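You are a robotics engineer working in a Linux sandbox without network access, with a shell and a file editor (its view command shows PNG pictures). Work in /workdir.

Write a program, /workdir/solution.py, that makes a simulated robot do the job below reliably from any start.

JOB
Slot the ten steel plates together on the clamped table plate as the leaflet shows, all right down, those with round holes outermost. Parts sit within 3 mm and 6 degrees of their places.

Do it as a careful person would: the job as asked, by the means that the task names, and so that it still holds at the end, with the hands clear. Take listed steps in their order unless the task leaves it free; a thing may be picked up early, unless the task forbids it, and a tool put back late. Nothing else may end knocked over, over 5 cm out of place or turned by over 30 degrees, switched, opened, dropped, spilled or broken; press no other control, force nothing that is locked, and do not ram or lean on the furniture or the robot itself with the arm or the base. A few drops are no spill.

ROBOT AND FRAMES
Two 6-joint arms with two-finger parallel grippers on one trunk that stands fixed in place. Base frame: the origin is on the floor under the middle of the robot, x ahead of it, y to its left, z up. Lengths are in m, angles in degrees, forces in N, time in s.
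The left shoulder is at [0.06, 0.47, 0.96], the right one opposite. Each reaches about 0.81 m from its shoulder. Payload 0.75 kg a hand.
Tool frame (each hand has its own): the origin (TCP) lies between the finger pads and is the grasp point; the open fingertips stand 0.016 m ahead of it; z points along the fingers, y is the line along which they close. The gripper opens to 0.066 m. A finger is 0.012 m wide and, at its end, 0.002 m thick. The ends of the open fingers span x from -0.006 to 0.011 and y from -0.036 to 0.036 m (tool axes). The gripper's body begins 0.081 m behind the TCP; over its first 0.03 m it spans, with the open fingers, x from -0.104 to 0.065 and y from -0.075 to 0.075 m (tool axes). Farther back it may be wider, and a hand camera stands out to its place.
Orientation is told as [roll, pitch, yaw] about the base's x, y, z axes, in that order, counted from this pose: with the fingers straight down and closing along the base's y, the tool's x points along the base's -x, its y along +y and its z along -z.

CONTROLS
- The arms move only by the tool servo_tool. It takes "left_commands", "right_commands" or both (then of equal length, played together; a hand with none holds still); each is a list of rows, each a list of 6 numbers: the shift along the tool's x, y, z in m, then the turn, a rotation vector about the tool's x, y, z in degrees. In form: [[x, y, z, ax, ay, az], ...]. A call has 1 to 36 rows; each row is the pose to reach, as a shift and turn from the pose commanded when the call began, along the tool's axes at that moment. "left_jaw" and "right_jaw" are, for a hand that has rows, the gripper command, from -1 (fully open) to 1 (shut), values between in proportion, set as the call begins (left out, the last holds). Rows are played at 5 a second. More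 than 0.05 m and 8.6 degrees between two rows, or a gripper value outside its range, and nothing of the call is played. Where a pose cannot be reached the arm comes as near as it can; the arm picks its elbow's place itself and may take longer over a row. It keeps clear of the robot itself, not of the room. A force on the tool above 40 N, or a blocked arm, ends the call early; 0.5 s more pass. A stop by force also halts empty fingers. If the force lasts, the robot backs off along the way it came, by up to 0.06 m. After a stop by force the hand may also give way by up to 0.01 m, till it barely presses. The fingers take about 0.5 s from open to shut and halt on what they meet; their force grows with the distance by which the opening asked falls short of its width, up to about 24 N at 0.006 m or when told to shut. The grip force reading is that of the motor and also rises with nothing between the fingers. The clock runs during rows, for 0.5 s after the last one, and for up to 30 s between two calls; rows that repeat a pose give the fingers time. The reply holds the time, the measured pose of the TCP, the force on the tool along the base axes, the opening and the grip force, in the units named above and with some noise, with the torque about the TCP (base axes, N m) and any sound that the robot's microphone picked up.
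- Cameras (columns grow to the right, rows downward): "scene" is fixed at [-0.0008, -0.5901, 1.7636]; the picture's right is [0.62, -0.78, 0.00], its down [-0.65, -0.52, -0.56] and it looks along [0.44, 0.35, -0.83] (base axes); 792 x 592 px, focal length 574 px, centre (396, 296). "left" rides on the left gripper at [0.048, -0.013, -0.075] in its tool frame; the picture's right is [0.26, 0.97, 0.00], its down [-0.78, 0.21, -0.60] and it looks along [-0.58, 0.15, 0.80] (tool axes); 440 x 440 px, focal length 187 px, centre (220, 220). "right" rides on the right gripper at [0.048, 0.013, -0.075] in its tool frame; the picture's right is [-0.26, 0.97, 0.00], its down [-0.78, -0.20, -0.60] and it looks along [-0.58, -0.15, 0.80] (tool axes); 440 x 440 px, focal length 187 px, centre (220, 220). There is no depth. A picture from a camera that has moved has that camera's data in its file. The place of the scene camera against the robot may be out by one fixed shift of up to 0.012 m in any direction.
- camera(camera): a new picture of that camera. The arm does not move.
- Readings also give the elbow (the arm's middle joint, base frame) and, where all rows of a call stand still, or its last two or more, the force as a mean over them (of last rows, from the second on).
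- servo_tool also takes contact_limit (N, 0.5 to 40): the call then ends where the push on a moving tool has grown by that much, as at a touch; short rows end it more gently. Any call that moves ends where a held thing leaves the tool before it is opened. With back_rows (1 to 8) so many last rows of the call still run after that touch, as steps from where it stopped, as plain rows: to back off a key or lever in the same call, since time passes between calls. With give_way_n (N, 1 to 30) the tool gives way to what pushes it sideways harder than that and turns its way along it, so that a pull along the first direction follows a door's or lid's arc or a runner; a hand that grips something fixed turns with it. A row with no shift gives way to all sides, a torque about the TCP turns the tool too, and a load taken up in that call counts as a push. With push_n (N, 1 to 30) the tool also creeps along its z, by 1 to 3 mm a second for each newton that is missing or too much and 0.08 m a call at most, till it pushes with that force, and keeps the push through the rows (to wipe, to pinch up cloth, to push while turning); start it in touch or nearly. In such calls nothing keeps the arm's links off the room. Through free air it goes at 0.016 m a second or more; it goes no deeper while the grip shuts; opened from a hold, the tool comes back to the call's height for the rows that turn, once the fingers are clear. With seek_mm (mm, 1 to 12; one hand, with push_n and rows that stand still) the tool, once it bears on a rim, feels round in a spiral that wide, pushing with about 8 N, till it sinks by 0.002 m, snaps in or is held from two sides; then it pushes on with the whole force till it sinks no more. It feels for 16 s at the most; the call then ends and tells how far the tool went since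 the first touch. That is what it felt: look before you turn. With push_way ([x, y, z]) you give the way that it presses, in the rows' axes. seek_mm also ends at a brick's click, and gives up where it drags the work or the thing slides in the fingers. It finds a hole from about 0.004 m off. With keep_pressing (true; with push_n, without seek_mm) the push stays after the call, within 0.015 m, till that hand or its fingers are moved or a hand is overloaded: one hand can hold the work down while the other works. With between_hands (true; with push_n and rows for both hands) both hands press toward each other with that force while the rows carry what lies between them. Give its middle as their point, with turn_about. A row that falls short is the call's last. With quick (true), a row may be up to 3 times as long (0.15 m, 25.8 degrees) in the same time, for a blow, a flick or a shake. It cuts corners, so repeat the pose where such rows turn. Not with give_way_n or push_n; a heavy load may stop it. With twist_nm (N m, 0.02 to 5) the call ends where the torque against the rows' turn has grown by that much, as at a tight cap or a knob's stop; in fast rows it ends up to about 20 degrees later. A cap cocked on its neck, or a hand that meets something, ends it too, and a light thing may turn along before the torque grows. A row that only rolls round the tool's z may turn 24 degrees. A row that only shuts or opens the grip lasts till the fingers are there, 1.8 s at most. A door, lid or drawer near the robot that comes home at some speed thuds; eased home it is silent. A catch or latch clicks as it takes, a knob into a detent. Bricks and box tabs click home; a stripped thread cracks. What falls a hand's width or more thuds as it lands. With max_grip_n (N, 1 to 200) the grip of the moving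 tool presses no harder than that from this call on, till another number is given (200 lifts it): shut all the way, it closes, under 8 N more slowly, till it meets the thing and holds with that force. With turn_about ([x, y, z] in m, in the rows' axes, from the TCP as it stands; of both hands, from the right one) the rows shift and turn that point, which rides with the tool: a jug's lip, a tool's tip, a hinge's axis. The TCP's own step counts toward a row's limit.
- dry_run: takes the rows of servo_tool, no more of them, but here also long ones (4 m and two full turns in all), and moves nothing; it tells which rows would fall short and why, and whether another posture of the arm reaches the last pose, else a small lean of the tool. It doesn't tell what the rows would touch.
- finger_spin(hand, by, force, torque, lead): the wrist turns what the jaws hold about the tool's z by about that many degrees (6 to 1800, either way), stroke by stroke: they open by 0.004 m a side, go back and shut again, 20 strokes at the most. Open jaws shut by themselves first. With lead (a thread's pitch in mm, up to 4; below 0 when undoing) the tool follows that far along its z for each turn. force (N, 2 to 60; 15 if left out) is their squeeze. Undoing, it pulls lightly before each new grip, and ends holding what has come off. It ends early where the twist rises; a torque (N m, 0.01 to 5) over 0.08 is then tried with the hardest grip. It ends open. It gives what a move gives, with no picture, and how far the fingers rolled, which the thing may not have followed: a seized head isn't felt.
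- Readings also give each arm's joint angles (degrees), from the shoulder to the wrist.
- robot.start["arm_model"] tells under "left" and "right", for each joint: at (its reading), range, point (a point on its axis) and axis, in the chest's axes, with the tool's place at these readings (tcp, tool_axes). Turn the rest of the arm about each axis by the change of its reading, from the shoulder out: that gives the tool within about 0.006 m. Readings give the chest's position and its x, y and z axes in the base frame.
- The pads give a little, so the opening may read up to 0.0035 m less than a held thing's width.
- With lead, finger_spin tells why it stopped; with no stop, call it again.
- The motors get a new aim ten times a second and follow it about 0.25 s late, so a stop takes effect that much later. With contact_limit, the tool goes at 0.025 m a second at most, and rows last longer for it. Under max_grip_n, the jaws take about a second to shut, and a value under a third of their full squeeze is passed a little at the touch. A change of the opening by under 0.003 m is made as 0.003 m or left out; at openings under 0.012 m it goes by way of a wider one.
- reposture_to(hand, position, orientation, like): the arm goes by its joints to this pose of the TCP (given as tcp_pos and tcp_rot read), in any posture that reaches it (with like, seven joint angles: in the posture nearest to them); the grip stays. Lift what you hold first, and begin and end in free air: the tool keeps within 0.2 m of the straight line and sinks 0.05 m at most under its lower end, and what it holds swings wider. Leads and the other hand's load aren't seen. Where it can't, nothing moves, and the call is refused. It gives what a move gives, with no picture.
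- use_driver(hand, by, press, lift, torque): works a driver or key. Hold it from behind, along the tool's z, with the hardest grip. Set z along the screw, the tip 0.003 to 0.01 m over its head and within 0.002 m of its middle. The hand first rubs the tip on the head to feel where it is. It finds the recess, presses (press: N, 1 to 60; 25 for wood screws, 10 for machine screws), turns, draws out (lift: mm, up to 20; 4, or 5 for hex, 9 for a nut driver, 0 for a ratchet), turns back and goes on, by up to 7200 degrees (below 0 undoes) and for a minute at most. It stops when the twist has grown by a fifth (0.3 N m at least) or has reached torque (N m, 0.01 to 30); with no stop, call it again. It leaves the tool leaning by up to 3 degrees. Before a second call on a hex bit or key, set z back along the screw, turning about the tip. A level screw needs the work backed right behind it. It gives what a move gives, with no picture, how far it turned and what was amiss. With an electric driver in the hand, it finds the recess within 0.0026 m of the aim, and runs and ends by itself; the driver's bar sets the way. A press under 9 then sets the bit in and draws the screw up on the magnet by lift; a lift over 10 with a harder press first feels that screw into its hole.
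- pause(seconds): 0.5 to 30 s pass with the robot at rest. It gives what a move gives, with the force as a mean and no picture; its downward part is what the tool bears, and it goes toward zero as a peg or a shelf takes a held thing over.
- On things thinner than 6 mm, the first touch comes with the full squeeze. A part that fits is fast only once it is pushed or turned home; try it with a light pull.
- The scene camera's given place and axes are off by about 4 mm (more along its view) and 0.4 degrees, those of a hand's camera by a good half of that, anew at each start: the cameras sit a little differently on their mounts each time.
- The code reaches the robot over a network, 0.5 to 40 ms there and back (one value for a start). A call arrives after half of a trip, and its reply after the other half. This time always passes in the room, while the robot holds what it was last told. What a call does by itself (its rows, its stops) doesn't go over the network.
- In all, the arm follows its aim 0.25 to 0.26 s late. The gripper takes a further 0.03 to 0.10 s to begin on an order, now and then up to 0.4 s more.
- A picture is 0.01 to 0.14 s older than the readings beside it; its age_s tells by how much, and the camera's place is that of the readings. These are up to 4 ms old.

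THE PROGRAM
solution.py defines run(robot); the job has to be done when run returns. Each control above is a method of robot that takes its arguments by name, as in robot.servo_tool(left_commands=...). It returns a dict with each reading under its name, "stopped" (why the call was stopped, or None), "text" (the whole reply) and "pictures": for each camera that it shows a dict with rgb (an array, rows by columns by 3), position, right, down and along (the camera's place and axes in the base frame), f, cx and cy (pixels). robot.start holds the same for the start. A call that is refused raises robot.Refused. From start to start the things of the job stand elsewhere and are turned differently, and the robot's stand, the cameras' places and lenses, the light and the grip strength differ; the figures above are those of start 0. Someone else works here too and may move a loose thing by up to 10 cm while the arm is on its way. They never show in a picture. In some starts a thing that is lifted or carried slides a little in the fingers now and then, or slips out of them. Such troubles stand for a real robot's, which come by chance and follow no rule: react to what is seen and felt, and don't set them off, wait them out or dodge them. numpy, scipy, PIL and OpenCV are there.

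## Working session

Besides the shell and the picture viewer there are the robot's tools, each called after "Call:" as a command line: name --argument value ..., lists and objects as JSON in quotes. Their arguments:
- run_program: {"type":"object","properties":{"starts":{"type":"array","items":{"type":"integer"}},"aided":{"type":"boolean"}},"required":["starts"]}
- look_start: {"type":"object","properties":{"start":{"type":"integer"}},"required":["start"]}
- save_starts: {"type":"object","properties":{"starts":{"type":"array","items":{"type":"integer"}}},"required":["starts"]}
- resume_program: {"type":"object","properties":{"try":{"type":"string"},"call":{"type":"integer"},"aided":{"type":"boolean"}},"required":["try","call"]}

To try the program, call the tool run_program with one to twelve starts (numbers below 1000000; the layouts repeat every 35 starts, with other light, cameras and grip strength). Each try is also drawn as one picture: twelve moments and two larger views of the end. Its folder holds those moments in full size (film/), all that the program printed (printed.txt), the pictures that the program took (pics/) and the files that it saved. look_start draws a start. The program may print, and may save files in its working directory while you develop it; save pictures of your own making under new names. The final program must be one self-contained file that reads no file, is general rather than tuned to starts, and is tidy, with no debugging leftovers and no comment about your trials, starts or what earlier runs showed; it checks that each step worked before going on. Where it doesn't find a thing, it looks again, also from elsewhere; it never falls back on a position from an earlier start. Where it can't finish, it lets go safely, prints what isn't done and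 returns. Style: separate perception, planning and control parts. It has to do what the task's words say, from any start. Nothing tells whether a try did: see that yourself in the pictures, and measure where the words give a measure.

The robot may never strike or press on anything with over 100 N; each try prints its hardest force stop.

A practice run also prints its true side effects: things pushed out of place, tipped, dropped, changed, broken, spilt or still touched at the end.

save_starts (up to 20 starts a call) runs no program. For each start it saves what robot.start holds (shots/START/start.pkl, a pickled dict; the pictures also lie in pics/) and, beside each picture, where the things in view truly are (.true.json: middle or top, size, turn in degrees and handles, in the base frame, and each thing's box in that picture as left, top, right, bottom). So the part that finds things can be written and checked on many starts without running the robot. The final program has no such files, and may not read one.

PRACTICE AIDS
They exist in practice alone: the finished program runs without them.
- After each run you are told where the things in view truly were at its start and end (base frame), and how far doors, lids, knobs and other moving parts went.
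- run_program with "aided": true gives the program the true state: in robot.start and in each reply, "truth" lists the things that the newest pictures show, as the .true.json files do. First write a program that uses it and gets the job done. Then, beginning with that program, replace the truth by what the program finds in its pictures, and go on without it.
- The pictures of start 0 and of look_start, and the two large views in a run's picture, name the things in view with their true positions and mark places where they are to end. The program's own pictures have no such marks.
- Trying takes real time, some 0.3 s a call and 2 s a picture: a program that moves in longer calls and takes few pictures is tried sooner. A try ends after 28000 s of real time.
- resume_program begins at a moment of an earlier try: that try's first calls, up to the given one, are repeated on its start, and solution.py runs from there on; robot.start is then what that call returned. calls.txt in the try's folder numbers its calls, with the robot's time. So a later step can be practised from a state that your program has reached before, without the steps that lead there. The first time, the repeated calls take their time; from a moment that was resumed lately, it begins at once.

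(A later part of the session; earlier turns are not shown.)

```bash
cd /workdir && cat runs/022_start19/log.txt | cut -c1-260; cat runs/022_start19/printed.txt; tail -20 runs/022_start19/calls.txt | cut -c1-300
```

```text
> find_plates c5
#0 c7  l surprise [ 6.1 -5.5  0.3 -0.7 -0.6  3.2] sup 0.66
#1 c9  l surprise [-0.5 -0.2 -0.5 -1.   0.2 -0.6] sup 0.44
#2 c11  l surprise [-1.1 -2.1 -1.4  0.9  1.9  0.6] sup 0.59
#3 c13  l surprise [ 0.   1.   1.   0.3 -1.2  0.1] sup 0.60
#4 c16  r surprise [-3.3 -3.8  2.3  3.3  1.6  2.5] sup 0.53
#5 c18  r surprise [-3.2 -4.2 -6.6 -0.9  0.4 -2.3] sup 0.46
#6 c20  r surprise [ 9.7 -8.8 13.1 -0.2 -4.1 -1.8] sup 0.48
#7 c22  r surprise [ 2.2  2.2 -4.7  0.9  1.9  0.7] sup 0.47
SURVEY True table [ 4.7 -6.5 -1.1  0.   0.  -0.1]
    0.27 True [553.5 310.2 748.3] yaw 90.0 holes 0.63 [0.57 0.62 0.6  0.61 0.25 0.   0.   0.  ]
    0.27 False [501.5 310.1 748.1] yaw 90.1 holes 0.04 [0.48 0.55 0.48 0.5  0.   0.   0.   0.  ]
    0.27 True [605.7 310.3 748.4] yaw 90.0 holes 0.60 [0.57 0.61 0.63 0.61 0.49 0.   0.   0.  ]
    0.27 False [657.7 360.2 748. ] yaw 89.9 holes 0.06 [0.19 0.28 0.32 0.36 0.04 0.   0.   0.  ]
    0.17 True [ 579.4 -277.3  748.3] yaw 179.9 holes 0.41 [0.   0.   0.   0.   0.46 0.41 0.54 0.47]
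    0.17 False [ 579.4 -231.   749.5] yaw -0.2 holes 0.08 [0.   0.   0.   0.   0.41 0.62 0.38 0.42]
    0.17 False [ 579.7 -185.1  749.3] yaw -0.1 holes 0.09 [0.36 0.   0.   0.   0.4  0.47 0.37 0.5 ]
    0.17 False [ 579.4 -323.7  748.8] yaw 179.7 holes 0.09 [0.   0.   0.   0.   0.32 0.41 0.44 0.33]
    0.17 True [ 579.4 -370.   749. ] yaw -0.2 holes 0.36 [0.   0.   0.   0.   0.36 0.43 0.5  0.36]
    0.17 False [ 579.7 -416.5  749.5] yaw 179.9 holes 0.10 [0.   0.   0.   0.   0.32 0.35 0.5  0.36]
=== plate [0.66 0.35 0.75] to [ 0.61 -0.    0.75] call 23
> reach_for c23
   go l [ 0.2  0.3 -0.4  0.1 -0.2  0.1] q [-1. 62. 37. 32. 81. 80.] F [-21.3, 0.2, 0.7] w 0.0203
#8 c26  l surprise [-0.3 -0.3 -1.5  1.1  2.2  0.5] sup 0.58
      plate moved [ 0.1  0.1  0.5 -0.3  0.2  0.2] sup [0.48] off [355.3 -52.6  -5.5  -0.4   0.1   0.1] tabs [[-50.7, -11.4], [-50.5, -11.6]]
   go l [-1.7 -0.4 -0.9  0.1  0.5 -0.2] q [-2. 64. 37. 33. 80. 78.] F [-19.2, 0.2, 1.3] w 0.0203
#9 c28  l surprise [-0.  -0.1 -0.2  0.1  0.1 -0.1] sup 0.57
      plate moved [-0.1  0.   0.  -0.1  0.   0. ] sup [0.49] off [355.3 -52.6  -5.4  -0.4   0.2   0.1] tabs [[-50.7, -11.3], [-50.5, -11.6]]
   go l [-0.9 -0.1 -0.7 -0.   0.2  0. ] q [-2. 66. 36. 34. 79. 77.] F [-16.8, -0.3, 3.2] w 0.0203
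> close_on c29
> carry c30
   go l [-0.   1.1 -0.8 -0.1 -0.5 -0. ] q [-2. 66. 31. 33. 85. 81.] F [-2.9, -0.7, -6.5] w 0.0038
   go l [-0.2 -0.5 -2.  -0.1 -0.2  0. ] q [-2. 65. 25. 33. 90. 85.] F [24.3, 1.4, -5.8] w 0.0038
   go l [31.9 70.4 39.1  0.9 -4.1  5. ] q [  9.  63.  22.  30.  84. 100.] F [10.4, 24.2, 17.6] w 0.0046
   STOPPED call 34 time_s: 105.9
left_tcp_pos: [0.6606, 0.2451, 0.9048]
left_tcp_rot: [-7.0, 30.9, 88.5]
left_wrist_force: [-18.6, 2.2, -4.9]
left_moment: [-0.01, -0.21, 0.1]
left_width: 0.0038
left_gripper_force: 33.3
left_joint angles: [11.9, 62.2, 0.0, 22.6, 29.0, 82.3, 101.7]
left_elbow: [0.347, 0.4091, 1.047]
right_tcp_pos: [0.4025, -0.2882, 0.9832]
right_tcp_rot: [-2.0, 3.3, 29.7]
right_wrist_force: [1.3, 0.8,
PRINT Once more, since the left arm was stopped: stopped in row 6 (left hand): the force on the tool passed its limit at 40 N (the readings are from after the stop); the commanded pose is now the measured one
> carry c34
   go l [ 1.4  0.9 -5.5 -0.4 -0.1  0.1] q [ 12.  61.  20.  29.  84. 103.] F [32.3, -6.4, -7.2] w 0.0038
PRINT Once more, since the left arm does not reach that far
> carry c35
PRINT Looking again, since the left arm does not reach that far
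> put_back c35
> carry c35
   STOPPED call 36 time_s: 109.1
left_tcp_pos: [0.6598, 0.2466, 0.9179]
left_tcp_rot: [-7.5, 30.8, 88.3]
left_wrist_force: [-19.8, 3.9, -5.6]
left_moment: [-0.01, -0.15, 0.07]
left_width: 0.0038
left_gripper_force: 32.6
left_joint angles: [11.8, 61.0, 0.0, 22.4, 28.8, 83.2, 102.2]
left_elbow: [0.345, 0.4101, 1.0531]
right_tcp_pos: [0.4025, -0.2881, 0.9832]
right_tcp_rot: [-2.0, 3.3, 29.7]
right_wrist_force: [1.7, 0.
> let_go c36
> withdraw c37
   go l [ 1.5  0.3 17.5 -0.6 -2.1  0.3] q [ 12.  52.  32.  28.  77. 100.] F [24.2, -5.4, 3.0] w 0.0168
> retreat c38
> retreat c40
> find_plates c40
#10 c42  l surprise [ 0.3  0.2  0.   0.1 -0.   0.1] sup 0.64
#11 c44  l surprise [ 0.2 -0.5 -0.3 -0.1 -0.  -0. ] sup 0.41
#12 c46  l surprise [-0.  -0.4 -0.1 -0.1  0.1 -0.1] sup 0.55
#13 c48  l surprise [-0.3  0.4 -0.1  0.  -0.3  0. ] sup 0.51
#14 c51  r surprise [-0.6 -0.7 -0.4 -0.2 -0.  -0.1] sup 0.60
#15 c53  r surprise [ 1.   0.1  1.6  0.2 -0.8  0.1] sup 0.41
#16 c55  r surprise [-4.2 -1.6  1.2  0.7 -0.7  0.4] sup 0.38
SURVEY False table [ 4.7 -6.5 -1.1  0.   0.  -0.1]
    0.27 True [553.5 310.3 748.5] yaw 90.0 holes 0.63 [0.57 0.63 0.62 0.59 0.   0.   0.  ]
    0.27 False [501.4 310.2 748.3] yaw 90.0 holes 0.03 [0.51 0.55 0.5  0.48 0.   0.   0.  ]
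    0.27 True [601.6 310.3 746.8] yaw 90.0 holes 0.30 [0.41 0.48 0.44 0.43 0.   0.   0.  ]
    0.27 False [ 697.4 -473.   740.2] yaw 179.9 holes 0.04 [0.   0.   0.   0.   0.08 0.57 0.14]
    0.17 False [ 579.2 -231.2  749.1] yaw -0.1 holes 0.01 [0.   0.   0.   0.   0.68 0.37 0.43]
    0.17 True [ 579.  -277.1  749.4] yaw -0.1 holes 0.38 [0.   0.   0.   0.   0.43 0.51 0.48]
    0.17 False [ 579.1 -323.2  749.4] yaw -0.3 holes 0.09 [0.   0.   0.   0.   0.44 0.44 0.37]
    0.17 False [ 579.5 -416.1  749.5] yaw -0.3 holes 0.09 [0.   0.   0.   0.   0.44 0.48 0.38]
    0.17 False [ 579.4 -185.3  748.9] yaw 0.0 holes 0.14 [0.34 0.   0.   0.   0.49 0.42 0.5 ]
    0.17 True [ 579.2 -369.5  749.3] yaw 179.8 holes 0.37 [0.   0.   0.   0.   0.42 0.5  0.39]
#17 c58  l surprise [ 0.1  0.8  0.2  0.3 -0.3  0.3] sup 0.57
#18 c60  l surprise [ 0.7 -1.2  0.   0.3  0.8  0. ] sup 0.45
#19 c62  l surprise [ 1.3  0.5  0.8  0.2 -0.1  0.2] sup 0.57
#20 c65  r surprise [0.3 2.4 2.1 1.1 0.2 0.6] sup 0.45
#21 c67  r surprise [ 2.  -5.7  1.5  1.5 -1.6  0.1] sup 0.48
#22 c69  r surprise [ 1.3  1.6 -1.7  0.4  1.   0.5] sup 0.45
SURVEY False table [ 4.7 -6.5 -1.1  0.   0.  -0.1]
    0.27 True [553.3 310.2 748.4] yaw 90.1 holes 0.65 [0.56 0.63 0.6  0.58 0.   0.   0.   0.63 0.56 0.58 0.   0.   0.  ]
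    0.27 False [501.3 310.1 748.3] yaw 90.1 holes 0.03 [0.5  0.55 0.5  0.48 0.   0.   0.   0.54 0.53 0.45 0.   0.   0.  ]
    0.27 True [604.  310.8 751.1] yaw 90.0 holes 0.23 [0.37 0.34 0.36 0.4  0.   0.   0.   0.35 0.34 0.39 0.   0.14 0.  ]
    0.17 False [ 579.3 -416.   750.1] yaw -0.1 holes 0.09 [0.   0.   0.   0.   0.44 0.5  0.4  0.   0.69 0.   0.48 0.44 0.38]
    0.17 False [ 579.1 -231.3  749.3] yaw 0.0 holes 0.03 [0.   0.   0.   0.   0.67 0.37 0.43 0.   0.2  0.   0.46 0.49 0.47]
    0.17 True [ 579.1 -277.4  749.7] yaw 0.0 holes 0.36 [0.   0.   0.   0.   0.45 0.51 0.49 0.   0.21 0.   0.48 0.41 0.5 ]
    0.17 True [ 579.2 -369.5  750. ] yaw 179.9 holes 0.37 [0.   0.   0.   0.   0.41 0.51 0.37 0.   0.06 0.   0.52 0.53 0.37]
    0.17 False [ 578.9 -185.3  749.4] yaw 0.1 holes 0.12 [0.23 0.   0.   0.   0.49 0.4  0.48 0.   0.23 0.   0.45 0.6  0.49]
    0.17 False [ 579.  -323.3  750. ] yaw -0.1 holes 0.08 [0.   0.   0.   0.   0.44 0.44 0.37 0.   0.07 0.   0.69 0.36 0.37]
#23 c72  l surprise [ 0.   1.3 -0.7  0.4 -0.3  0.2] sup 0.58
#24 c74  l surprise [ 0.7 -0.1 -0.7  0.8 -0.1  0.4] sup 0.57
#25 c76  l surprise [ 0.2 -0.8  0.3 -0.4 -0.2  0. ] sup 0.52
#26 c78  l surprise [ 0.   0.6  0.4 -0.2  0.1 -0.1] sup 0.50
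Once more, since the left arm was stopped: stopped in row 6 (left hand): the force on the tool passed its limit at 40 N (the readings are from after the stop); the commanded pose is now the measured one
Once more, since the left arm does not reach that far
Looking again, since the left arm does not reach that far
59 185.5 s reposture_to
60 185.5 s camera
61 200.4 s reposture_to
62 200.4 s camera
63 214.7 s reposture_to
64 216.1 s reposture_to
65 216.1 s camera
66 232.1 s reposture_to
67 232.1 s camera
68 251.2 s reposture_to
69 251.2 s camera
70 269.8 s reposture_to
71 272.0 s reposture_to
72 272.0 s camera
73 289.5 s reposture_to
74 289.5 s camera
75 308.4 s reposture_to
76 308.4 s camera
77 330.2 s reposture_to
78 330.3 s camera
```

```bash
cd /workdir && sed -n 454,582p runs/022_start9/log.txt | cut -c1-230
```

```text
=== plate [ 0.58 -0.18  0.75] to [ 0.58 -0.02  0.75] call 387
> reach_for c389
   go r [ 0.1  0.  -0.5 -0.1  0.  -0.2] q [ 40.  34.  97. -62.  30. -88.] F [1.3, 0.7, 2.9] w 0.0202
#79 c392  r surprise [-0.3  0.2 -0.3 -0.   0.4 -0. ] sup 0.54
      plate moved [ 0.   0.4  0.1 -0.   0.  -0.2] sup [0.62] off [  -0.3 -164.9   -5.4   -0.     0.    -0.3]
   go r [-0.4 -0.1 -0.7 -0.2  0.4  0.1] q [ 40.  36.  97. -65.  29. -84.] F [-0.7, -0.7, 3.1] w 0.0202
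#80 c394  r surprise [-0.1 -0.3 -0.3 -0.   0.1 -0. ] sup 0.57
      plate moved [ 0.1  0.   0.3  0.  -0.   0. ] sup [0.65] off [  -0.2 -164.9   -5.1    0.    -0.    -0.2]
   go r [-0.4  1.4  0.4  0.2  0.   0. ] q [ 40.  39.  97. -71.  28. -78.] F [1.2, -0.1, 2.5] w 0.0202
> close_on c395
> carry c396
   go r [-1.4 -2.  -2.4 -0.4 -0.1  0.2] q [ 40.  35.  97. -65.  29. -85.] F [3.8, 3.2, -9.6] w 0.0036
   go r [-0.4 -0.1 -0.1  0.1 -0.   0. ] q [ 40.  28.  95. -52.  34. -99.] F [-1.6, -0.1, -8.4] w 0.0036
   go r [ 0.3 -0.1  1.2  0.1  0.  -0.1] q [  53.   51.   52.  -40.   56. -109.] F [-9.8, -13.7, -1.9] w 0.0036
#81 c402  r surprise [ 0.1 -0.4  0.  -0.   0.4  0.2] sup 0.56 l surprise [-0.5  0.3 -0.1  0.1  0.2  0.1] sup 0.64
      plate moved [-0.2 -0.1 -0.4 -0.  -0.2  0. ] sup [0.61 0.6 ] off [-0.1 -0.5 85.5  0.1  0.2  0.1]
> slot_in c402
> pass_level c402
   go r [ 0.8  0.5 -0.2 -0.1 -0.2  0.3] q [  53.   53.   53.  -42.   54. -106.] F [-0.7, -1.0, -0.3] w 0.0036
#82 c405  r surprise [ 0.  -0.4  0.2 -0.1  0.2 -0.1] sup 0.56 l surprise [ 0.4 -0.3  0.1 -0.1 -0.1  0. ] sup 0.64
      plate moved [ 0.3  0.2 -0.5  0.1 -0.1 -0. ] sup [0.61 0.59] off [ 1.2  0.3 62.6 -0.1 -0.1  0.2]
> align c405
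   go r [ 1.2  0.6  0.8 -0.  -0.3  0.3] q [  53.   53.   53.  -42.   53. -106.] F [1.6, 1.3, 1.6] w 0.0036
   go r [-1.  -1.5 -2.  -0.1  0.3 -0.1] q [  53.   53.   54.  -42.   54. -105.] F [7.8, 11.6, -6.1] w 0.0036
   go r [ 1.  -0.6  0.2 -0.4 -0.3  0.1] q [  53.   54.   53.  -43.   54. -106.] F [-8.9, -12.3, -0.2] w 0.0036
   go r [ 1.1  0.8  2.6  0.3 -0.2 -0.1] q [  53.   53.   53.  -42.   54. -106.] F [3.0, 3.4, -6.8] w 0.0036
   go r [-1.2 -0.6 -3.  -0.1  0.1  0.1] q [  53.   53.   54.  -42.   53. -105.] F [3.0, 1.4, 0.1] w 0.0036
   go r [ 0.7  1.3  2.1  0.4 -0.4  0.3] q [  53.   54.   54.  -43.   52. -104.] F [-3.2, -3.1, 1.1] w 0.0036
#83 c413  r surprise [-0.  -0.1 -0.1 -0.   0.1  0. ] sup 0.56 l surprise [-0.  -0.2 -0.1  0.   0.   0. ] sup 0.63
      plate moved [ 0.2 -0.1  0.1 -0.  -0.1  0. ] sup [0.62 0.62] off [ 1.1  1.6 47.4  0.3 -0.4  0.4]
> pass_level c413
   go r [ 2.2  0.7  8.4  0.4 -0.7 -0.1] q [  53.   54.   54.  -43.   52. -104.] F [-9.6, -12.3, 4.1] w 0.0036
#84 c416  r surprise [-1.9  0.1 -0.8 -0.1 -0.7 -0.1] sup 0.52 l surprise [-2.1  0.3  0.7  0.1 -0.5  0.3] sup 0.55
      plate moved [-0.1 -0.2  0.1 -0.2  0.7 -0. ] sup [0.62 0.59] off [ 1.4  0.6 46.9  0.  -0.7 -0.2]
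> align c416
   go r [ 1.3 -0.2  1.1 -0.1 -0.4 -0. ] q [  53.   56.   54.  -44.   51. -103.] F [-4.1, -4.5, 1.3] w 0.0036
   go r [ 1.8 -0.5 -0.1  0.1 -0.3  0.1] q [  53.   56.   54.  -44.   51. -103.] F [9.6, 10.0, -6.8] w 0.0036
   go r [ 1.7 -0.5  0.2  0.1 -0.2  0.2] q [  53.   55.   54.  -44.   51. -103.] F [3.6, 3.4, -7.5] w 0.0036
   go r [ 1.6 -0.6  0.5  0.  -0.1  0.1] q [  53.   55.   54.  -44.   51. -103.] F [5.6, 3.3, -7.8] w 0.0036
   go r [ 1.6 -0.6  0.6  0.2 -0.1 -0.1] q [  53.   55.   54.  -44.   51. -103.] F [12.5, 14.0, -8.2] w 0.0036
   go r [ 1.8 -0.5  2.3 -0.1 -0.4  0.1] q [  53.   56.   54.  -45.   50. -102.] F [-2.1, -4.6, 2.0] w 0.0036
#85 c424  r surprise [ 1.   0.2  0.2 -0.   0.4 -0. ] sup 0.53 l surprise [ 2.   0.1 -0.2 -0.1  0.4 -0.2] sup 0.59
      plate moved [-3.1  0.2 -2.3  0.4  3.1  0. ] sup [0.66 0.55] off [-0.3 -0.1 20.2  0.3  3.1  0.1]
   go r [ 0.4 -0.1 -2.6  0.2  0.3 -0.1] q [ 54.  57.  57. -51.  49. -96.] F [2.6, 0.3, 1.2] w 0.0036
#86 c427  r surprise [-0.3 -0.1 -0.1 -0.1  0.3  0.1] sup 0.58 l surprise [ 0.3 -0.1 -0.6 -0.1  0.1 -0.1] sup 0.63
      plate moved [ 0.5  0.2 -0.4  0.1 -0.5 -0. ] sup [0.66 0.62] off [ 0.2 -0.1 14.5  0.1  0.1 -0.1]
   go r [ 0.2  0.1 -3.  -0.1  0.   0.1] q [ 54.  58.  56. -51.  48. -95.] F [-8.1, -13.3, 0.2] w 0.0036
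> let_go c428
> withdraw c429
   go r [-2.2  2.9 -3.3 -0.3  0.3  0.4] q [  54.   55.   56.  -48.   51. -100.] F [3.1, 5.2, -5.0] w 0.0166
#87 c432  r surprise [ 0.2 -0.4  0.   0.  -0.   0. ] sup 0.56 l surprise [-0.2  0.1  0.2  0.  -0.1  0. ] sup 0.64
      plate moved [-0.1  0.1  0.1  0.   0.   0.2] sup [0.52 0.62] off [-0.1  0.1  0.1  0.   0.   0.2]
   go r [-0.7 -0.9 -0.6  0.1  0.  -0.1] q [  54.   50.   54.  -45.   55. -105.] F [-0.7, -1.9, -4.4] w 0.0166
=== plate [ 0.58 -0.37  0.75] to [ 0.58 -0.12  0.75] call 434
> reach_for c434
   go r [-0.1 -1.7  2.5  0.  -0.3 -0.2] q [  14.   23.  108.  -15.   25. -151.] F [0.9, 0.8, 3.6] w 0.0194
#88 c436  r surprise [ 0.1 -0.5 -0.8  0.2 -0.   0. ] sup 0.67
      plate moved [-0.   0.3  0.2  0.3  0.   0.1] sup [0.64] off [  -0.9 -249.5   -4.2    0.1   -0.    -0.1]
   go r [-1.2  0.8  0.1  0.1  0.1 -0.1] q [  15.   26.  108.  -16.   22. -150.] F [1.3, 0.1, 4.2] w 0.0194
#89 c438  r surprise [ 0.1 -0.2 -0.4  0.1 -0.1  0.1] sup 0.66
      plate moved [ 0.4 -0.   0.6  0.   0.   0. ] sup [0.62] off [  -0.5 -249.6   -3.7    0.1   -0.    -0.1]
   go r [ 0.9  0.4  0.5  0.2 -0.2 -0.1] q [  14.   29.  108.  -19.   19. -148.] F [-2.2, 0.4, 2.7] w 0.0194
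> close_on c439
> carry c440
   go r [-1.   0.8 -1.3  0.1  0.2 -0.1] q [  14.   25.  108.  -15.   24. -151.] F [0.3, -0.8, -8.7] w 0.0036
   go r [-0.2 -1.9  0.1 -0.   0.2 -0.1] q [  14.   18.  105.  -11.   33. -156.] F [0.0, 0.3, -8.4] w 0.0036
   go r [-1.8  0.6 -1.5 -0.2  0.2  0.1] q [  42.   39.   68.  -21.   55. -127.] F [-9.3, -9.6, -1.9] w 0.0036
#90 c446  r surprise [ 0.5  0.6  0.4 -0.   0.2 -0.1] sup 0.54 l surprise [-0.3  1.7 -1.2  0.3  0.3 -0.2] sup 0.62
      plate moved [-0.6 -0.  -1.8 -0.1 -0.1 -0. ] sup [0.56 0.58] off [-2.3  1.  81.8 -0.4  0.3 -0. ]
> slot_in c446
> pass_level c446
   go r [-0.7  0.9  0.3 -0.   0.1  0.4] q [  42.   40.   70.  -22.   52. -126.] F [0.7, 1.6, 0.7] w 0.0036
#91 c449  r surprise [ 0.1 -0.3 -0.   0.1  0.1  0. ] sup 0.51 l surprise [ 0.  -0.3  0.3 -0.1 -0.1  0. ] sup 0.61
      plate moved [-0.6  6.7  2.1  7.9  1.1  0.1] sup [0.82 0.4 ] off [-1.3  7.7 65.2  8.   1.3  0.4]
> align c449
   go r [-1.  -0.  -1.1 -0.1  0.1  0.1] q [  44.   45.   65.  -28.   59. -124.] F [-9.8, -9.4, -1.7] w 0.0036
   go r [-0.9 -0.1 -1.1 -0.1  0.1  0.1] q [  44.   45.   65.  -28.   59. -124.] F [-7.7, -8.5, -1.5] w 0.0036
   go r [ 0.2  1.1 -0.4  0.   0.   0. ] q [  44.   45.   65.  -28.   59. -124.] F [-10.2, -9.2, -1.0] w 0.0036
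   go r [ 1.   1.  -0.2  0.1 -0.2  0.1] q [  44.   45.   65.  -28.   58. -124.] F [10.4, 11.1, -5.1] w 0.0036
   go r [-0.2 -0.3 -1.5 -0.1  0.   0. ] q [  44.   45.   65.  -28.   59. -124.] F [11.7, 10.8, -5.5] w 0.0036
   go r [-0.6 -0.7 -1.  -0.2  0.1 -0.1] q [  44.   45.   66.  -29.   58. -123.] F [0.8, 2.0, 1.8] w 0.0036
#92 c457  r surprise [ 0.6 -0.1 -0.2 -0.1  0.3 -0.1] sup 0.50 l surprise [ 0.1 -0.1 -0.   0.   0.  -0. ] sup 0.63
      plate moved [-0.1  0.1  0.9  0.2  1.  -0. ] sup [0.87 0.3 ] off [-0.4 -0.9 44.5 -0.   1.4 -0.2]
#93 c459  r surprise [ 0.   0.1 -0.  -0.   0.  -0. ] sup 0.50 l surprise [ 0.2  0.   0.  -0.   0.1 -0. ] sup 0.63
      plate moved [ 0.   0.1  1.1  0.2  1.4 -0. ] sup [0.88 0.31] off [-0.3 -0.8 44.6 -0.   1.8 -0.2]
PRINT Once more, since the plate is not seen in the right hand
> slot_in c459
> pass_level c459
   go r [-0.1 -1.2 -1.6 -0.1  0.3  0.3] q [  45.   45.   62.  -30.   63. -125.] F [-2.2, -2.2, -6.3] w 0.0036
#94 c462  r surprise [ 0.3  0.2  0.2 -0.   0.1  0. ] sup 0.50 l surprise [ 0.1  0.   0.  -0.   0.  -0. ] sup 0.61
      plate moved [ 1.1  0.2  2.4  0.2 -0.4 -0.1] sup [0.89 0.3 ] off [ 0.8 -1.8 63.7 -2.8 -0.   0.2]
#95 c464  r surprise [ 0.  0.  0. -0. -0. -0.] sup 0.50 l surprise [ 0.  0. -0. -0.  0.  0.] sup 0.61
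      plate moved [-0.   0.2  2.7  0.2 -0.1 -0.1] sup [0.9  0.32] off [-0.2 -1.8 63.9 -2.8  0.4  0.2]
PRINT Once more, since the plate is not seen in the right hand
> slot_in c464
> pass_level c464
   go r [-0.2 -0.2 -1.   0.   0.3  0.2] q [  45.   46.   62.  -30.   63. -125.] F [-1.2, -1.7, -7.3] w 0.0036
#96 c467  r surprise [ 0.  -0.2  0.1 -0.   0.1  0. ] sup 0.50 l surprise [-0.2 -0.   0.1  0.  -0.   0. ] sup 0.61
      plate moved [-0.5  0.2  1.6  0.2  0.3 -0. ] sup [0.88 0.3 ] off [-1.  -1.4 63.4 -2.8  0.7  0.2]
#97 c469  r surprise [ 0. -0.  0.  0.  0.  0.] sup 0.50 l surprise [-0.1  0.  -0.  -0.  -0.   0. ] sup 0.62
      plate moved [-0.8  0.2  2.2  0.3  0.9 -0. ] sup [0.89 0.31] off [-1.2 -1.3 64.  -2.8  1.2  0.2]
PRINT Looking again, since the plate is not seen in the right hand
> retreat c469
> put_back c470
> carry c470
   go r [-0.6  0.7 -0.5 -0.1 -0.1  0.3] q [  46.   45.   58.  -30.   68. -127.] F [0.5, 0.0, -5.3] w 0.0036
   go r [ 0.4  2.   3.4  0.1 -0.3  0. ] q [  46.   46.   57.  -30.   69. -127.] F [6.8, 8.5, -2.9] w 0.0036
   go r [ 0.9  1.9 -0.3 -0.1 -0.2  0.2] q [  18.   19.  104.  -26.   36. -144.] F [10.2, 5.2, -5.2] w 0.0036
#98 c474  r surprise [-1.   0.4 -1.2  0.3 -0.1 -0. ] sup 0.66
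      plate moved [ 0.3  0.2  1.1  0.3 -0.4 -0. ] sup [0.91] off [   0.  -246.8   85.     0.6   -0.8    0.1]
> align c474
   go r [-0.8 -0.4 -2.  -0.2  0.4 -0.1] q [  18.   27.  106.  -34.   27. -135.] F [-1.8, -0.1, 2.0] w 0.0036
   go r [ 0.2  0.2  0.5  0.1 -0.2  0.1] q [  18.   27.  107.  -34.   27. -135.] F [7.9, 2.3, -6.6] w 0.0036
   go r [ 4.7 -0.3 12.9 -0.1 -1.7  0.3] q [  18.   28.  107.  -38.   25. -131.] F [-7.2, -2.2, 17.9] w 0.0036
> let_go c477
> withdraw c478
   go r [-1.   0.3 -0.9  0.1  0.2  0. ] q [  18.   23.  106.  -31.   30. -139.] F [-0.2, 0.5, -5.6] w 0.0166
> retreat c479
   go r [-0.7 -0.3 -0.1  0.   0.  -0. ] q [  18.   18.  104.  -25.   36. -145.] F [-0.2, 0.3, -5.5] w 0.0166
> find_plates c482
#99 c484  l surprise [ 0.6  0.  -0.5 -0.  -0.2 -0.1] sup 0.68
#100 c486  l surprise [-0.8  0.9 -1.1  0.2 -0.7 -0.1] sup 0.63
#101 c488  l surprise [ 0.   0.2  0.1 -0.1  0.   0.1] sup 0.53
#102 c490  l surprise [-0.2 -0.3  0.1  0.2 -0.2  0. ] sup 0.66
#103 c493  r surprise [ 1.8 -0.8  0.1  0.1  0.3  0.1] sup 0.56
#104 c495  r surprise [ 0.8 -0.5 -1.   0.2 -0.1  0.1] sup 0.52
#105 c497  r surprise [ 0.1 -7.1  3.4  0.5 -0.4  0.3] sup 0.49
#106 c499  r surprise [ 0.1  0.6  0.1 -0.3 -0.1  0.1] sup 0.48
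SURVEY False table [-1.4  1.4 -1.8  0.   0.   0.2]
```

```bash
cd /workdir && grep -n "===\|PRINT\|STOPPED\|SURVEY" runs/022_start10/log.txt | cut -c1-200; awk '/=== plate \[0.6[0-9]* +0.31/{c++} c==2' runs/022_start10/log.txt | head -50 | cut -c1-230
```

```text
10:SURVEY True table [  3.5   2.7 -15.6   0.    0.   -0.1]
21:=== plate [0.66 0.31 0.73] to [0.61 0.01 0.74] call 23
79:=== plate [0.51 0.31 0.73] to [0.56 0.01 0.74] call 71
128:=== plate [0.61 0.31 0.73] to [0.66 0.01 0.74] call 110
210:PRINT Once more, since the plate is not seen in the left hand
219:PRINT Once more, since the plate is not seen in the left hand
228:PRINT Looking again, since the plate is not seen in the left hand
241:   STOPPED call 194 time_s: 344.0
267:SURVEY True table [  3.5   2.7 -15.6   0.    0.   -0.1]
276:=== plate [0.61 0.37 0.74] to [0.66 0.01 0.74] call 217
345:PRINT Once more, since the plate is not seen in the left hand
354:PRINT Once more, since the plate is not seen in the left hand
363:PRINT Looking again, since the plate is not seen in the left hand
371:   STOPPED call 292 time_s: 550.1
383:   STOPPED call 293 time_s: 551.1
408:SURVEY False table [  3.5   2.7 -15.6   0.    0.   -0.1]
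422:SURVEY False table [  3.5   2.7 -15.6   0.    0.   -0.1]
438:SURVEY False table [  3.5   2.7 -15.6   0.    0.   -0.1]
446:PRINT Giving up, since only 9 plates are found standing
449:PRINT Not done: 8 plates are not slotted in, and 0 are not right down.
=== plate [0.61 0.31 0.73] to [0.66 0.01 0.74] call 110
> reach_for c110
   go l [-0.5  0.8 -0.8 -0.1  0.1 -0.1] q [ 3. 49. 62. 33. 70. 77.] F [3.8, -1.1, 3.1] w 0.0198
#22 c112  l surprise [-0.2 -0.2 -0.2 -0.  -0.1  0.1] sup 0.72
      plate moved [-0.2  0.1  0.1 -0.1 -0.   0. ] sup [0.64] off [305.1  49.6  -5.5  -0.3  -0.    0.1] tabs [[51.5, -11.5], [51.7, -11.5]]
   go l [ 0.   0.2 -0.2  0.2  0.3 -0. ] q [ 4. 51. 62. 33. 68. 77.] F [1.6, -0.5, 3.0] w 0.0198
#23 c114  l surprise [-0.1 -0.1  0.  -0.1 -0.1  0.1] sup 0.72
      plate moved [-0.1 -0.1  0.  -0.1  0.1  0. ] sup [0.62] off [304.9  49.5  -5.5  -0.4   0.1   0.1] tabs [[51.4, -11.4], [51.6, -11.5]]
   go l [ 0.1  0.2 -0.3  0.2  0.3 -0.1] q [ 4. 53. 63. 33. 67. 75.] F [4.0, -0.7, 2.6] w 0.0198
> close_on c115
> carry c116
   go l [ 0.2  1.4 -0.1  0.2  0.2 -0.2] q [ 3. 50. 62. 33. 70. 77.] F [0.5, -0.8, -9.1] w 0.0038
   go l [ 0.5 -0.2  1.4  0.1 -0.2 -0.1] q [ 4. 45. 60. 31. 76. 81.] F [-3.4, 1.0, -8.5] w 0.0038
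   go l [-0.2 -0.1  0.2 -0.4 -0.   0. ] q [27. 58. 38. 24. 55. 98.] F [-18.7, 9.7, -3.2] w 0.0038
#24 c122  l surprise [ 1.7 -0.6 -1.  -0.3  0.2  0. ] sup 0.56 r surprise [ 3.7  0.7 -1.6 -0.8  1.1 -0.6] sup 0.54
      plate moved [ 1.9  7.2 -2.8  7.7 -2.9 -0.1] sup [0.72 0.35] off [ 70.6   4.5  79.5 -11.1  -2.2   0.5] tabs [[4.8, 71.4], [5.9, 75.1]]
#25 c124  l surprise [ 0.1 -0.3  0.1  0.1  0.  -0. ] sup 0.58 r surprise [ 0.4  0.2  0.1 -0.  -0.  -0. ] sup 0.55
      plate moved [ 2.9  7.3 -3.5  7.8 -2.7 -0.1] sup [0.7  0.38] off [ 71.4   4.3  79.1 -11.1  -2.    0.3] tabs [[4.7, 71.1], [5.6, 74.5]]
> set_down c124
   go l [-0.2  0.8 -4.6  0.1  0.4  0.1] q [27. 61. 45. 31. 44. 89.] F [0.2, 0.2, -0.8] w 0.0038
#26 c127  l surprise [-0.6  0.5 -2.5 -0.7  0.1  0.3] sup 0.60 r surprise [ 0.1  0.  -0.1 -0.   0.  -0. ] sup 0.53
      plate moved [ 0.1  0.3  2.3  0.3 -0.4  0.1] sup [0.69 0.32] off [ 71.    1.4  17.7 -13.2   0.2   0.5] tabs [[1.5, 11.6], [2.4, 11.2]]
#27 c129  l surprise [-0.   0.1  0.  -0.  -0.1  0. ] sup 0.57 r surprise [ 0.  0.  0. -0.  0. -0.] sup 0.53
      plate moved [ 0.1 -6.8  1.5 -2.6 -1.4  0.1] sup [0.62 0.39] off [ 71.1  -5.8  18.8 -16.3  -0.8   0.7] tabs [[-6.3, 11.8], [-4.8, 13.1]]
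   go l [ 1.2 -0.4  1.1 -0.2 -0.1  0.2] q [26. 61. 46. 33. 44. 87.] F [4.4, -2.3, -2.5] w 0.0038
> creep c130
     nudge [ 0.3  0.1 -1.3 -0.1 -0.1  0.2] F [-2.9, 0.4, -2.6]
   go l [-0.1  1.1 -1.   0.7  0.2 -0.3] q [27. 61. 48. 34. 42. 85.] F [4.3, -0.7, -1.7] w 0.0038
> shift_grip c132
#28 c134  l surprise [-0.2 -0.1 -0.8 -0.3 -0.3  0.1] sup 0.60 r surprise [ 0.   0.1  0.  -0.   0.  -0. ] sup 0.54
      plate moved [ 0.1 -0.1 -1.6 -0.1 -0.3 -0. ] sup [0.68 0.45] off [ 71.2   0.    2.9 -16.6  -0.6  -0.3] tabs [[0.4, -4.0], [0.1, -2.8]]
> let_go c134
   go l [ 0.  -0.6  0.3 -0.3  0.2  0. ] q [ 28.  61.  48.  24.  37. 101.] F [5.8, -2.9, -4.1] w 0.0129
#29 c138  l surprise [-0.7  0.9  0.7  0.1 -0.2  0. ] sup 0.66 r surprise [-0.1  0.   0.1  0.   0.   0. ] sup 0.54
      plate moved [-0.5  0.6 -1.3  1.5 -0.2 -0.6] sup [0.6  0.44] off [70.8 -0.5  4.9 -7.5 -0.3 -0.8] tabs [[1.4, -1.6], [0.1, -1.0]]
   go l [-1.1 -1.2 -0.4 -0.1  0.1 -0.4] q [24. 61. 47. 28. 45. 97.] F [-2.4, 0.2, -3.4] w 0.0129
#30 c141  l surprise [-0.1 -0.3  0.2  0.2  0.1  0.1] sup 0.58 r surprise [0. 0. 0. 0. 0. 0.] sup 0.54
      plate moved [ 1.2 -0.1 -1.2 -1.7 -0.  -0.8] sup [0.58 0.44] off [ 72.1  -0.6   5.  -10.7  -0.   -1.5] tabs [[1.6, -1.4], [-1.0, -1.1]]
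   go l [-0.  -0.8  0.4 -0.  -0.  -0.2] q [19. 61. 46. 31. 52. 94.] F [-8.2, 1.8, -3.3] w 0.0129
#31 c144  l surprise [ 0.1 -0.2  0.5  0.2  0.1 -0. ] sup 0.63 r surprise [ 0. -0.  0.  0. -0.  0.] sup 0.55
      plate moved [ 1.2 -0.1 -1.5  0.8  0.2 -0.7] sup [0.55 0.44] off [73.2 -1.2  4.7 -8.2  0.2 -2.2] tabs [[1.9, -1.4], [-2.0, -1.5]]
   go l [ 1.  -1.3  6.8 -0.2 -0.5 -0.1] q [19. 61. 45. 32. 55. 84.] F [5.5, -1.9, -2.9] w 0.0129
     nudge [ 2.3 -1.2  9.2 -0.4 -0.7 -0.2] F [-7.7, 1.8, -4.0]
     nudge [ 2.6 -0.5  9.  -0.4 -0.7 -0.1] F [8.6, -3.3, -1.2]
     nudge [ 2.6 -0.4  9.  -0.4 -0.5  0.1] F [-6.8, 2.3, -2.6]
     nudge [ 2.7 -0.5  9.  -0.4 -0.5  0.1] F [14.7, -4.9, -3.1]
     nudge [ 3.   0.3  7.2 -0.1 -0.9  0.1] F [0.9, -0.7, -1.5]
> close_on c150
#32 c153  l surprise [ 0.9  0.2  1.6  0.3  0.2 -0.1] sup 0.63 r surprise [0. 0. 0. 0. 0. 0.] sup 0.55
      plate moved [-0.1 -1.2 -5.  -0.6 -0.1  0.2] sup [0.61 0.48] off [ 73.3 -10.3   4.7 -16.3  -0.   -2.3] tabs [[-8.1, -2.0], [-12.0, -1.3]]
```

```bash
cd /workdir && grep -n "===\|PRINT\|STOPPED\|SURVEY" runs/022_start25/log.txt | cut -c1-200; grep -n "plate moved" runs/022_start25/log.txt | tail -22 | cut -c1-200
```

```text
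10:SURVEY True table [  3.5   7.6 -29.1   0.    0.    0. ]
21:=== plate [0.66 0.32 0.72] to [0.61 0.01 0.72] call 23
86:=== plate [0.51 0.32 0.72] to [0.56 0.01 0.72] call 78
134:=== plate [0.61 0.32 0.72] to [0.66 0.01 0.72] call 115
145:   STOPPED call 122 time_s: 229.9
158:PRINT Looking again, since the left arm was stopped: stopped in row 7 (left hand): the held thing left the tool; the commanded pose is now the measured one
171:SURVEY True table [  3.5   7.6 -29.1   0.    0.    0. ]
180:=== plate [0.61 0.32 0.72] to [0.66 0.01 0.72] call 142
263:=== plate [0.56 0.32 0.72] to [0.51 0.01 0.72] call 213
317:=== plate [ 0.58 -0.41  0.72] to [ 0.58 -0.06  0.72] call 257
328:   STOPPED call 267 time_s: 489.4
341:PRINT Looking again, since the right arm was stopped: stopped in row 7 (right hand): the held thing left the tool; the commanded pose is now the measured one
354:SURVEY True table [  3.5   7.6 -29.1   0.    0.    0. ]
361:=== plate [ 0.58 -0.41  0.72] to [ 0.58 -0.06  0.72] call 287
431:=== plate [ 0.58 -0.32  0.72] to [0.58 0.09 0.72] call 348
515:=== plate [ 0.58 -0.22  0.72] to [0.58 0.04 0.72] call 420
597:=== plate [ 0.58 -0.18  0.72] to [ 0.58 -0.01  0.72] call 493
643:=== plate [ 0.58 -0.36  0.72] to [ 0.58 -0.11  0.72] call 533
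678:PRINT Once more, since the plate is not seen in the right hand
695:PRINT Once more, since the plate is not seen in the right hand
717:PRINT Looking again, since the plate is not seen in the right hand
742:SURVEY False table [  3.5   7.6 -29.1   0.    0.    0. ]
751:SURVEY True table [  3.5   7.6 -29.1   0.    0.    0. ]
754:=== plate [ 0.75 -0.22  0.72] to [ 0.58 -0.11  0.72] call 633
758:PRINT Looking again, since the plate is not where it was
770:SURVEY False table [  3.5   7.6 -29.1   0.    0.    0. ]
779:SURVEY True table [  3.5   7.6 -29.1   0.    0.    0. ]
782:=== plate [ 0.75 -0.23  0.72] to [ 0.58 -0.11  0.72] call 669
783:PRINT Giving up, since a place is out of the right arm's reach
786:PRINT Not done: 2 plates are not slotted in, and 0 are not right down.
612:      plate moved [-0.5 -0.2 -0.6 -0.3  0.6  0.1] sup [0.73 0.62] off [-0.9  0.4 83.9 -0.6  1.   0.6]
617:      plate moved [-0.   0.1 -0.8 -0.   0.   0.1] sup [0.69 0.62] off [ 0.1  0.1 62.3 -0.4  0.3  0.4]
622:      plate moved [-0.2  0.1 -0.2  0.2  0.1 -0. ] sup [0.63 0.64] off [ 1.6 -0.3 44.4  0.   0.3  0.1]
626:      plate moved [ 0.2 -0.1  0.  -0.1 -0.1 -0.1] sup [0.63 0.62] off [ 1.7  0.1 37.9 -0.3  0.1  0. ]
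635:      plate moved [0.1 0.  0.1 0.  0.  0.2] sup [0.78 0.61] off [ 0.1 -0.5 18.7 -0.3  0.7  0.1]
641:      plate moved [ 0.2  0.   0.1 -0.1  0.1  0.1] sup [0.59 0.59] off [ 0.2  0.   0.1 -0.1  0.1  0.1]
647:      plate moved [-0.1 -0.1  0.5 -0.  -0.  -0. ] sup [0.72] off [  -0.5 -249.1   -4.1   -0.1   -0.    -0.2]
650:      plate moved [ 0.1 -0.1  0.4  0.  -0.   0. ] sup [0.68] off [  -0.3 -249.2   -3.7   -0.1   -0.1   -0.2]
658:      plate moved [-1.3  5.8 -0.6  6.4  1.   0.3] sup [0.88 0.51] off [ 1.7  7.3 84.6  6.4  1.   0.3]
663:      plate moved [ 0.6  0.1  1.7  0.1 -0.4  0. ] sup [0.93 0.41] off [ 2.1  0.9 67.4  0.1 -0.3  0.2]
672:      plate moved [-0.8  0.   0.4 -0.   0.7  0. ] sup [0.94 0.37] off [-0.7  1.8 47.1  0.2  1.   0. ]
675:      plate moved [-0.3 -0.  -0.3 -0.   0.5 -0. ] sup [0.93 0.36] off [-1.5  0.9 40.8  0.   1.1 -0.2]
677:      plate moved [-0.2  0.  -0.4 -0.   0.7 -0. ] sup [0.93 0.35] off [-1.4  0.8 40.7  0.   1.3 -0.2]
683:      plate moved [ 0.5  0.   0.8  0.1 -0.9 -0. ] sup [0.94 0.39] off [ 1.  -2.3 63.1 -3.6 -0.6  0.2]
692:      plate moved [ 0.1 -0.  -0.3 -0.1  0.6  0. ] sup [0.95 0.34] off [-0.2 -1.3 44.1 -0.2  0.8 -0.2]
694:      plate moved [-0.1 -0.  -1.1 -0.1  1.6  0. ] sup [0.94 0.35] off [-0.4 -1.2 43.2 -0.3  1.8 -0.2]
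700:      plate moved [ 0.1 -0.  -0.3 -0.  -0.  -0. ] sup [0.94 0.39] off [ 1.1 -1.2 63.6 -2.5 -0.1  0.4]
708:      plate moved [-0.2 -0.  -0.2 -0.   0.7  0. ] sup [0.95 0.34] off [-0.8 -1.  43.3 -0.3  1.2  0. ]
710:      plate moved [-0.7 -0.  -0.9 -0.1  1.6  0. ] sup [0.94 0.37] off [-1.3 -1.  42.5 -0.3  2.1  0. ]
714:      plate moved [-0.1 -0.   0.4  0.   0.1 -0. ] sup [0.94 0.3 ] off [-0.7  0.7 39.3  0.1  0.3 -0.2]
716:      plate moved [ 0.1 -0.   0.3  0.   0.2  0. ] sup [0.94 0.31] off [-0.5  0.8 39.2  0.   0.4 -0.2]
725:      plate moved [-0.5 -0.4 -2.   0.2  0.8 -0.6] sup [0.9] off [   0.1 -248.8   81.8    0.3    0.8   -0.5]
```

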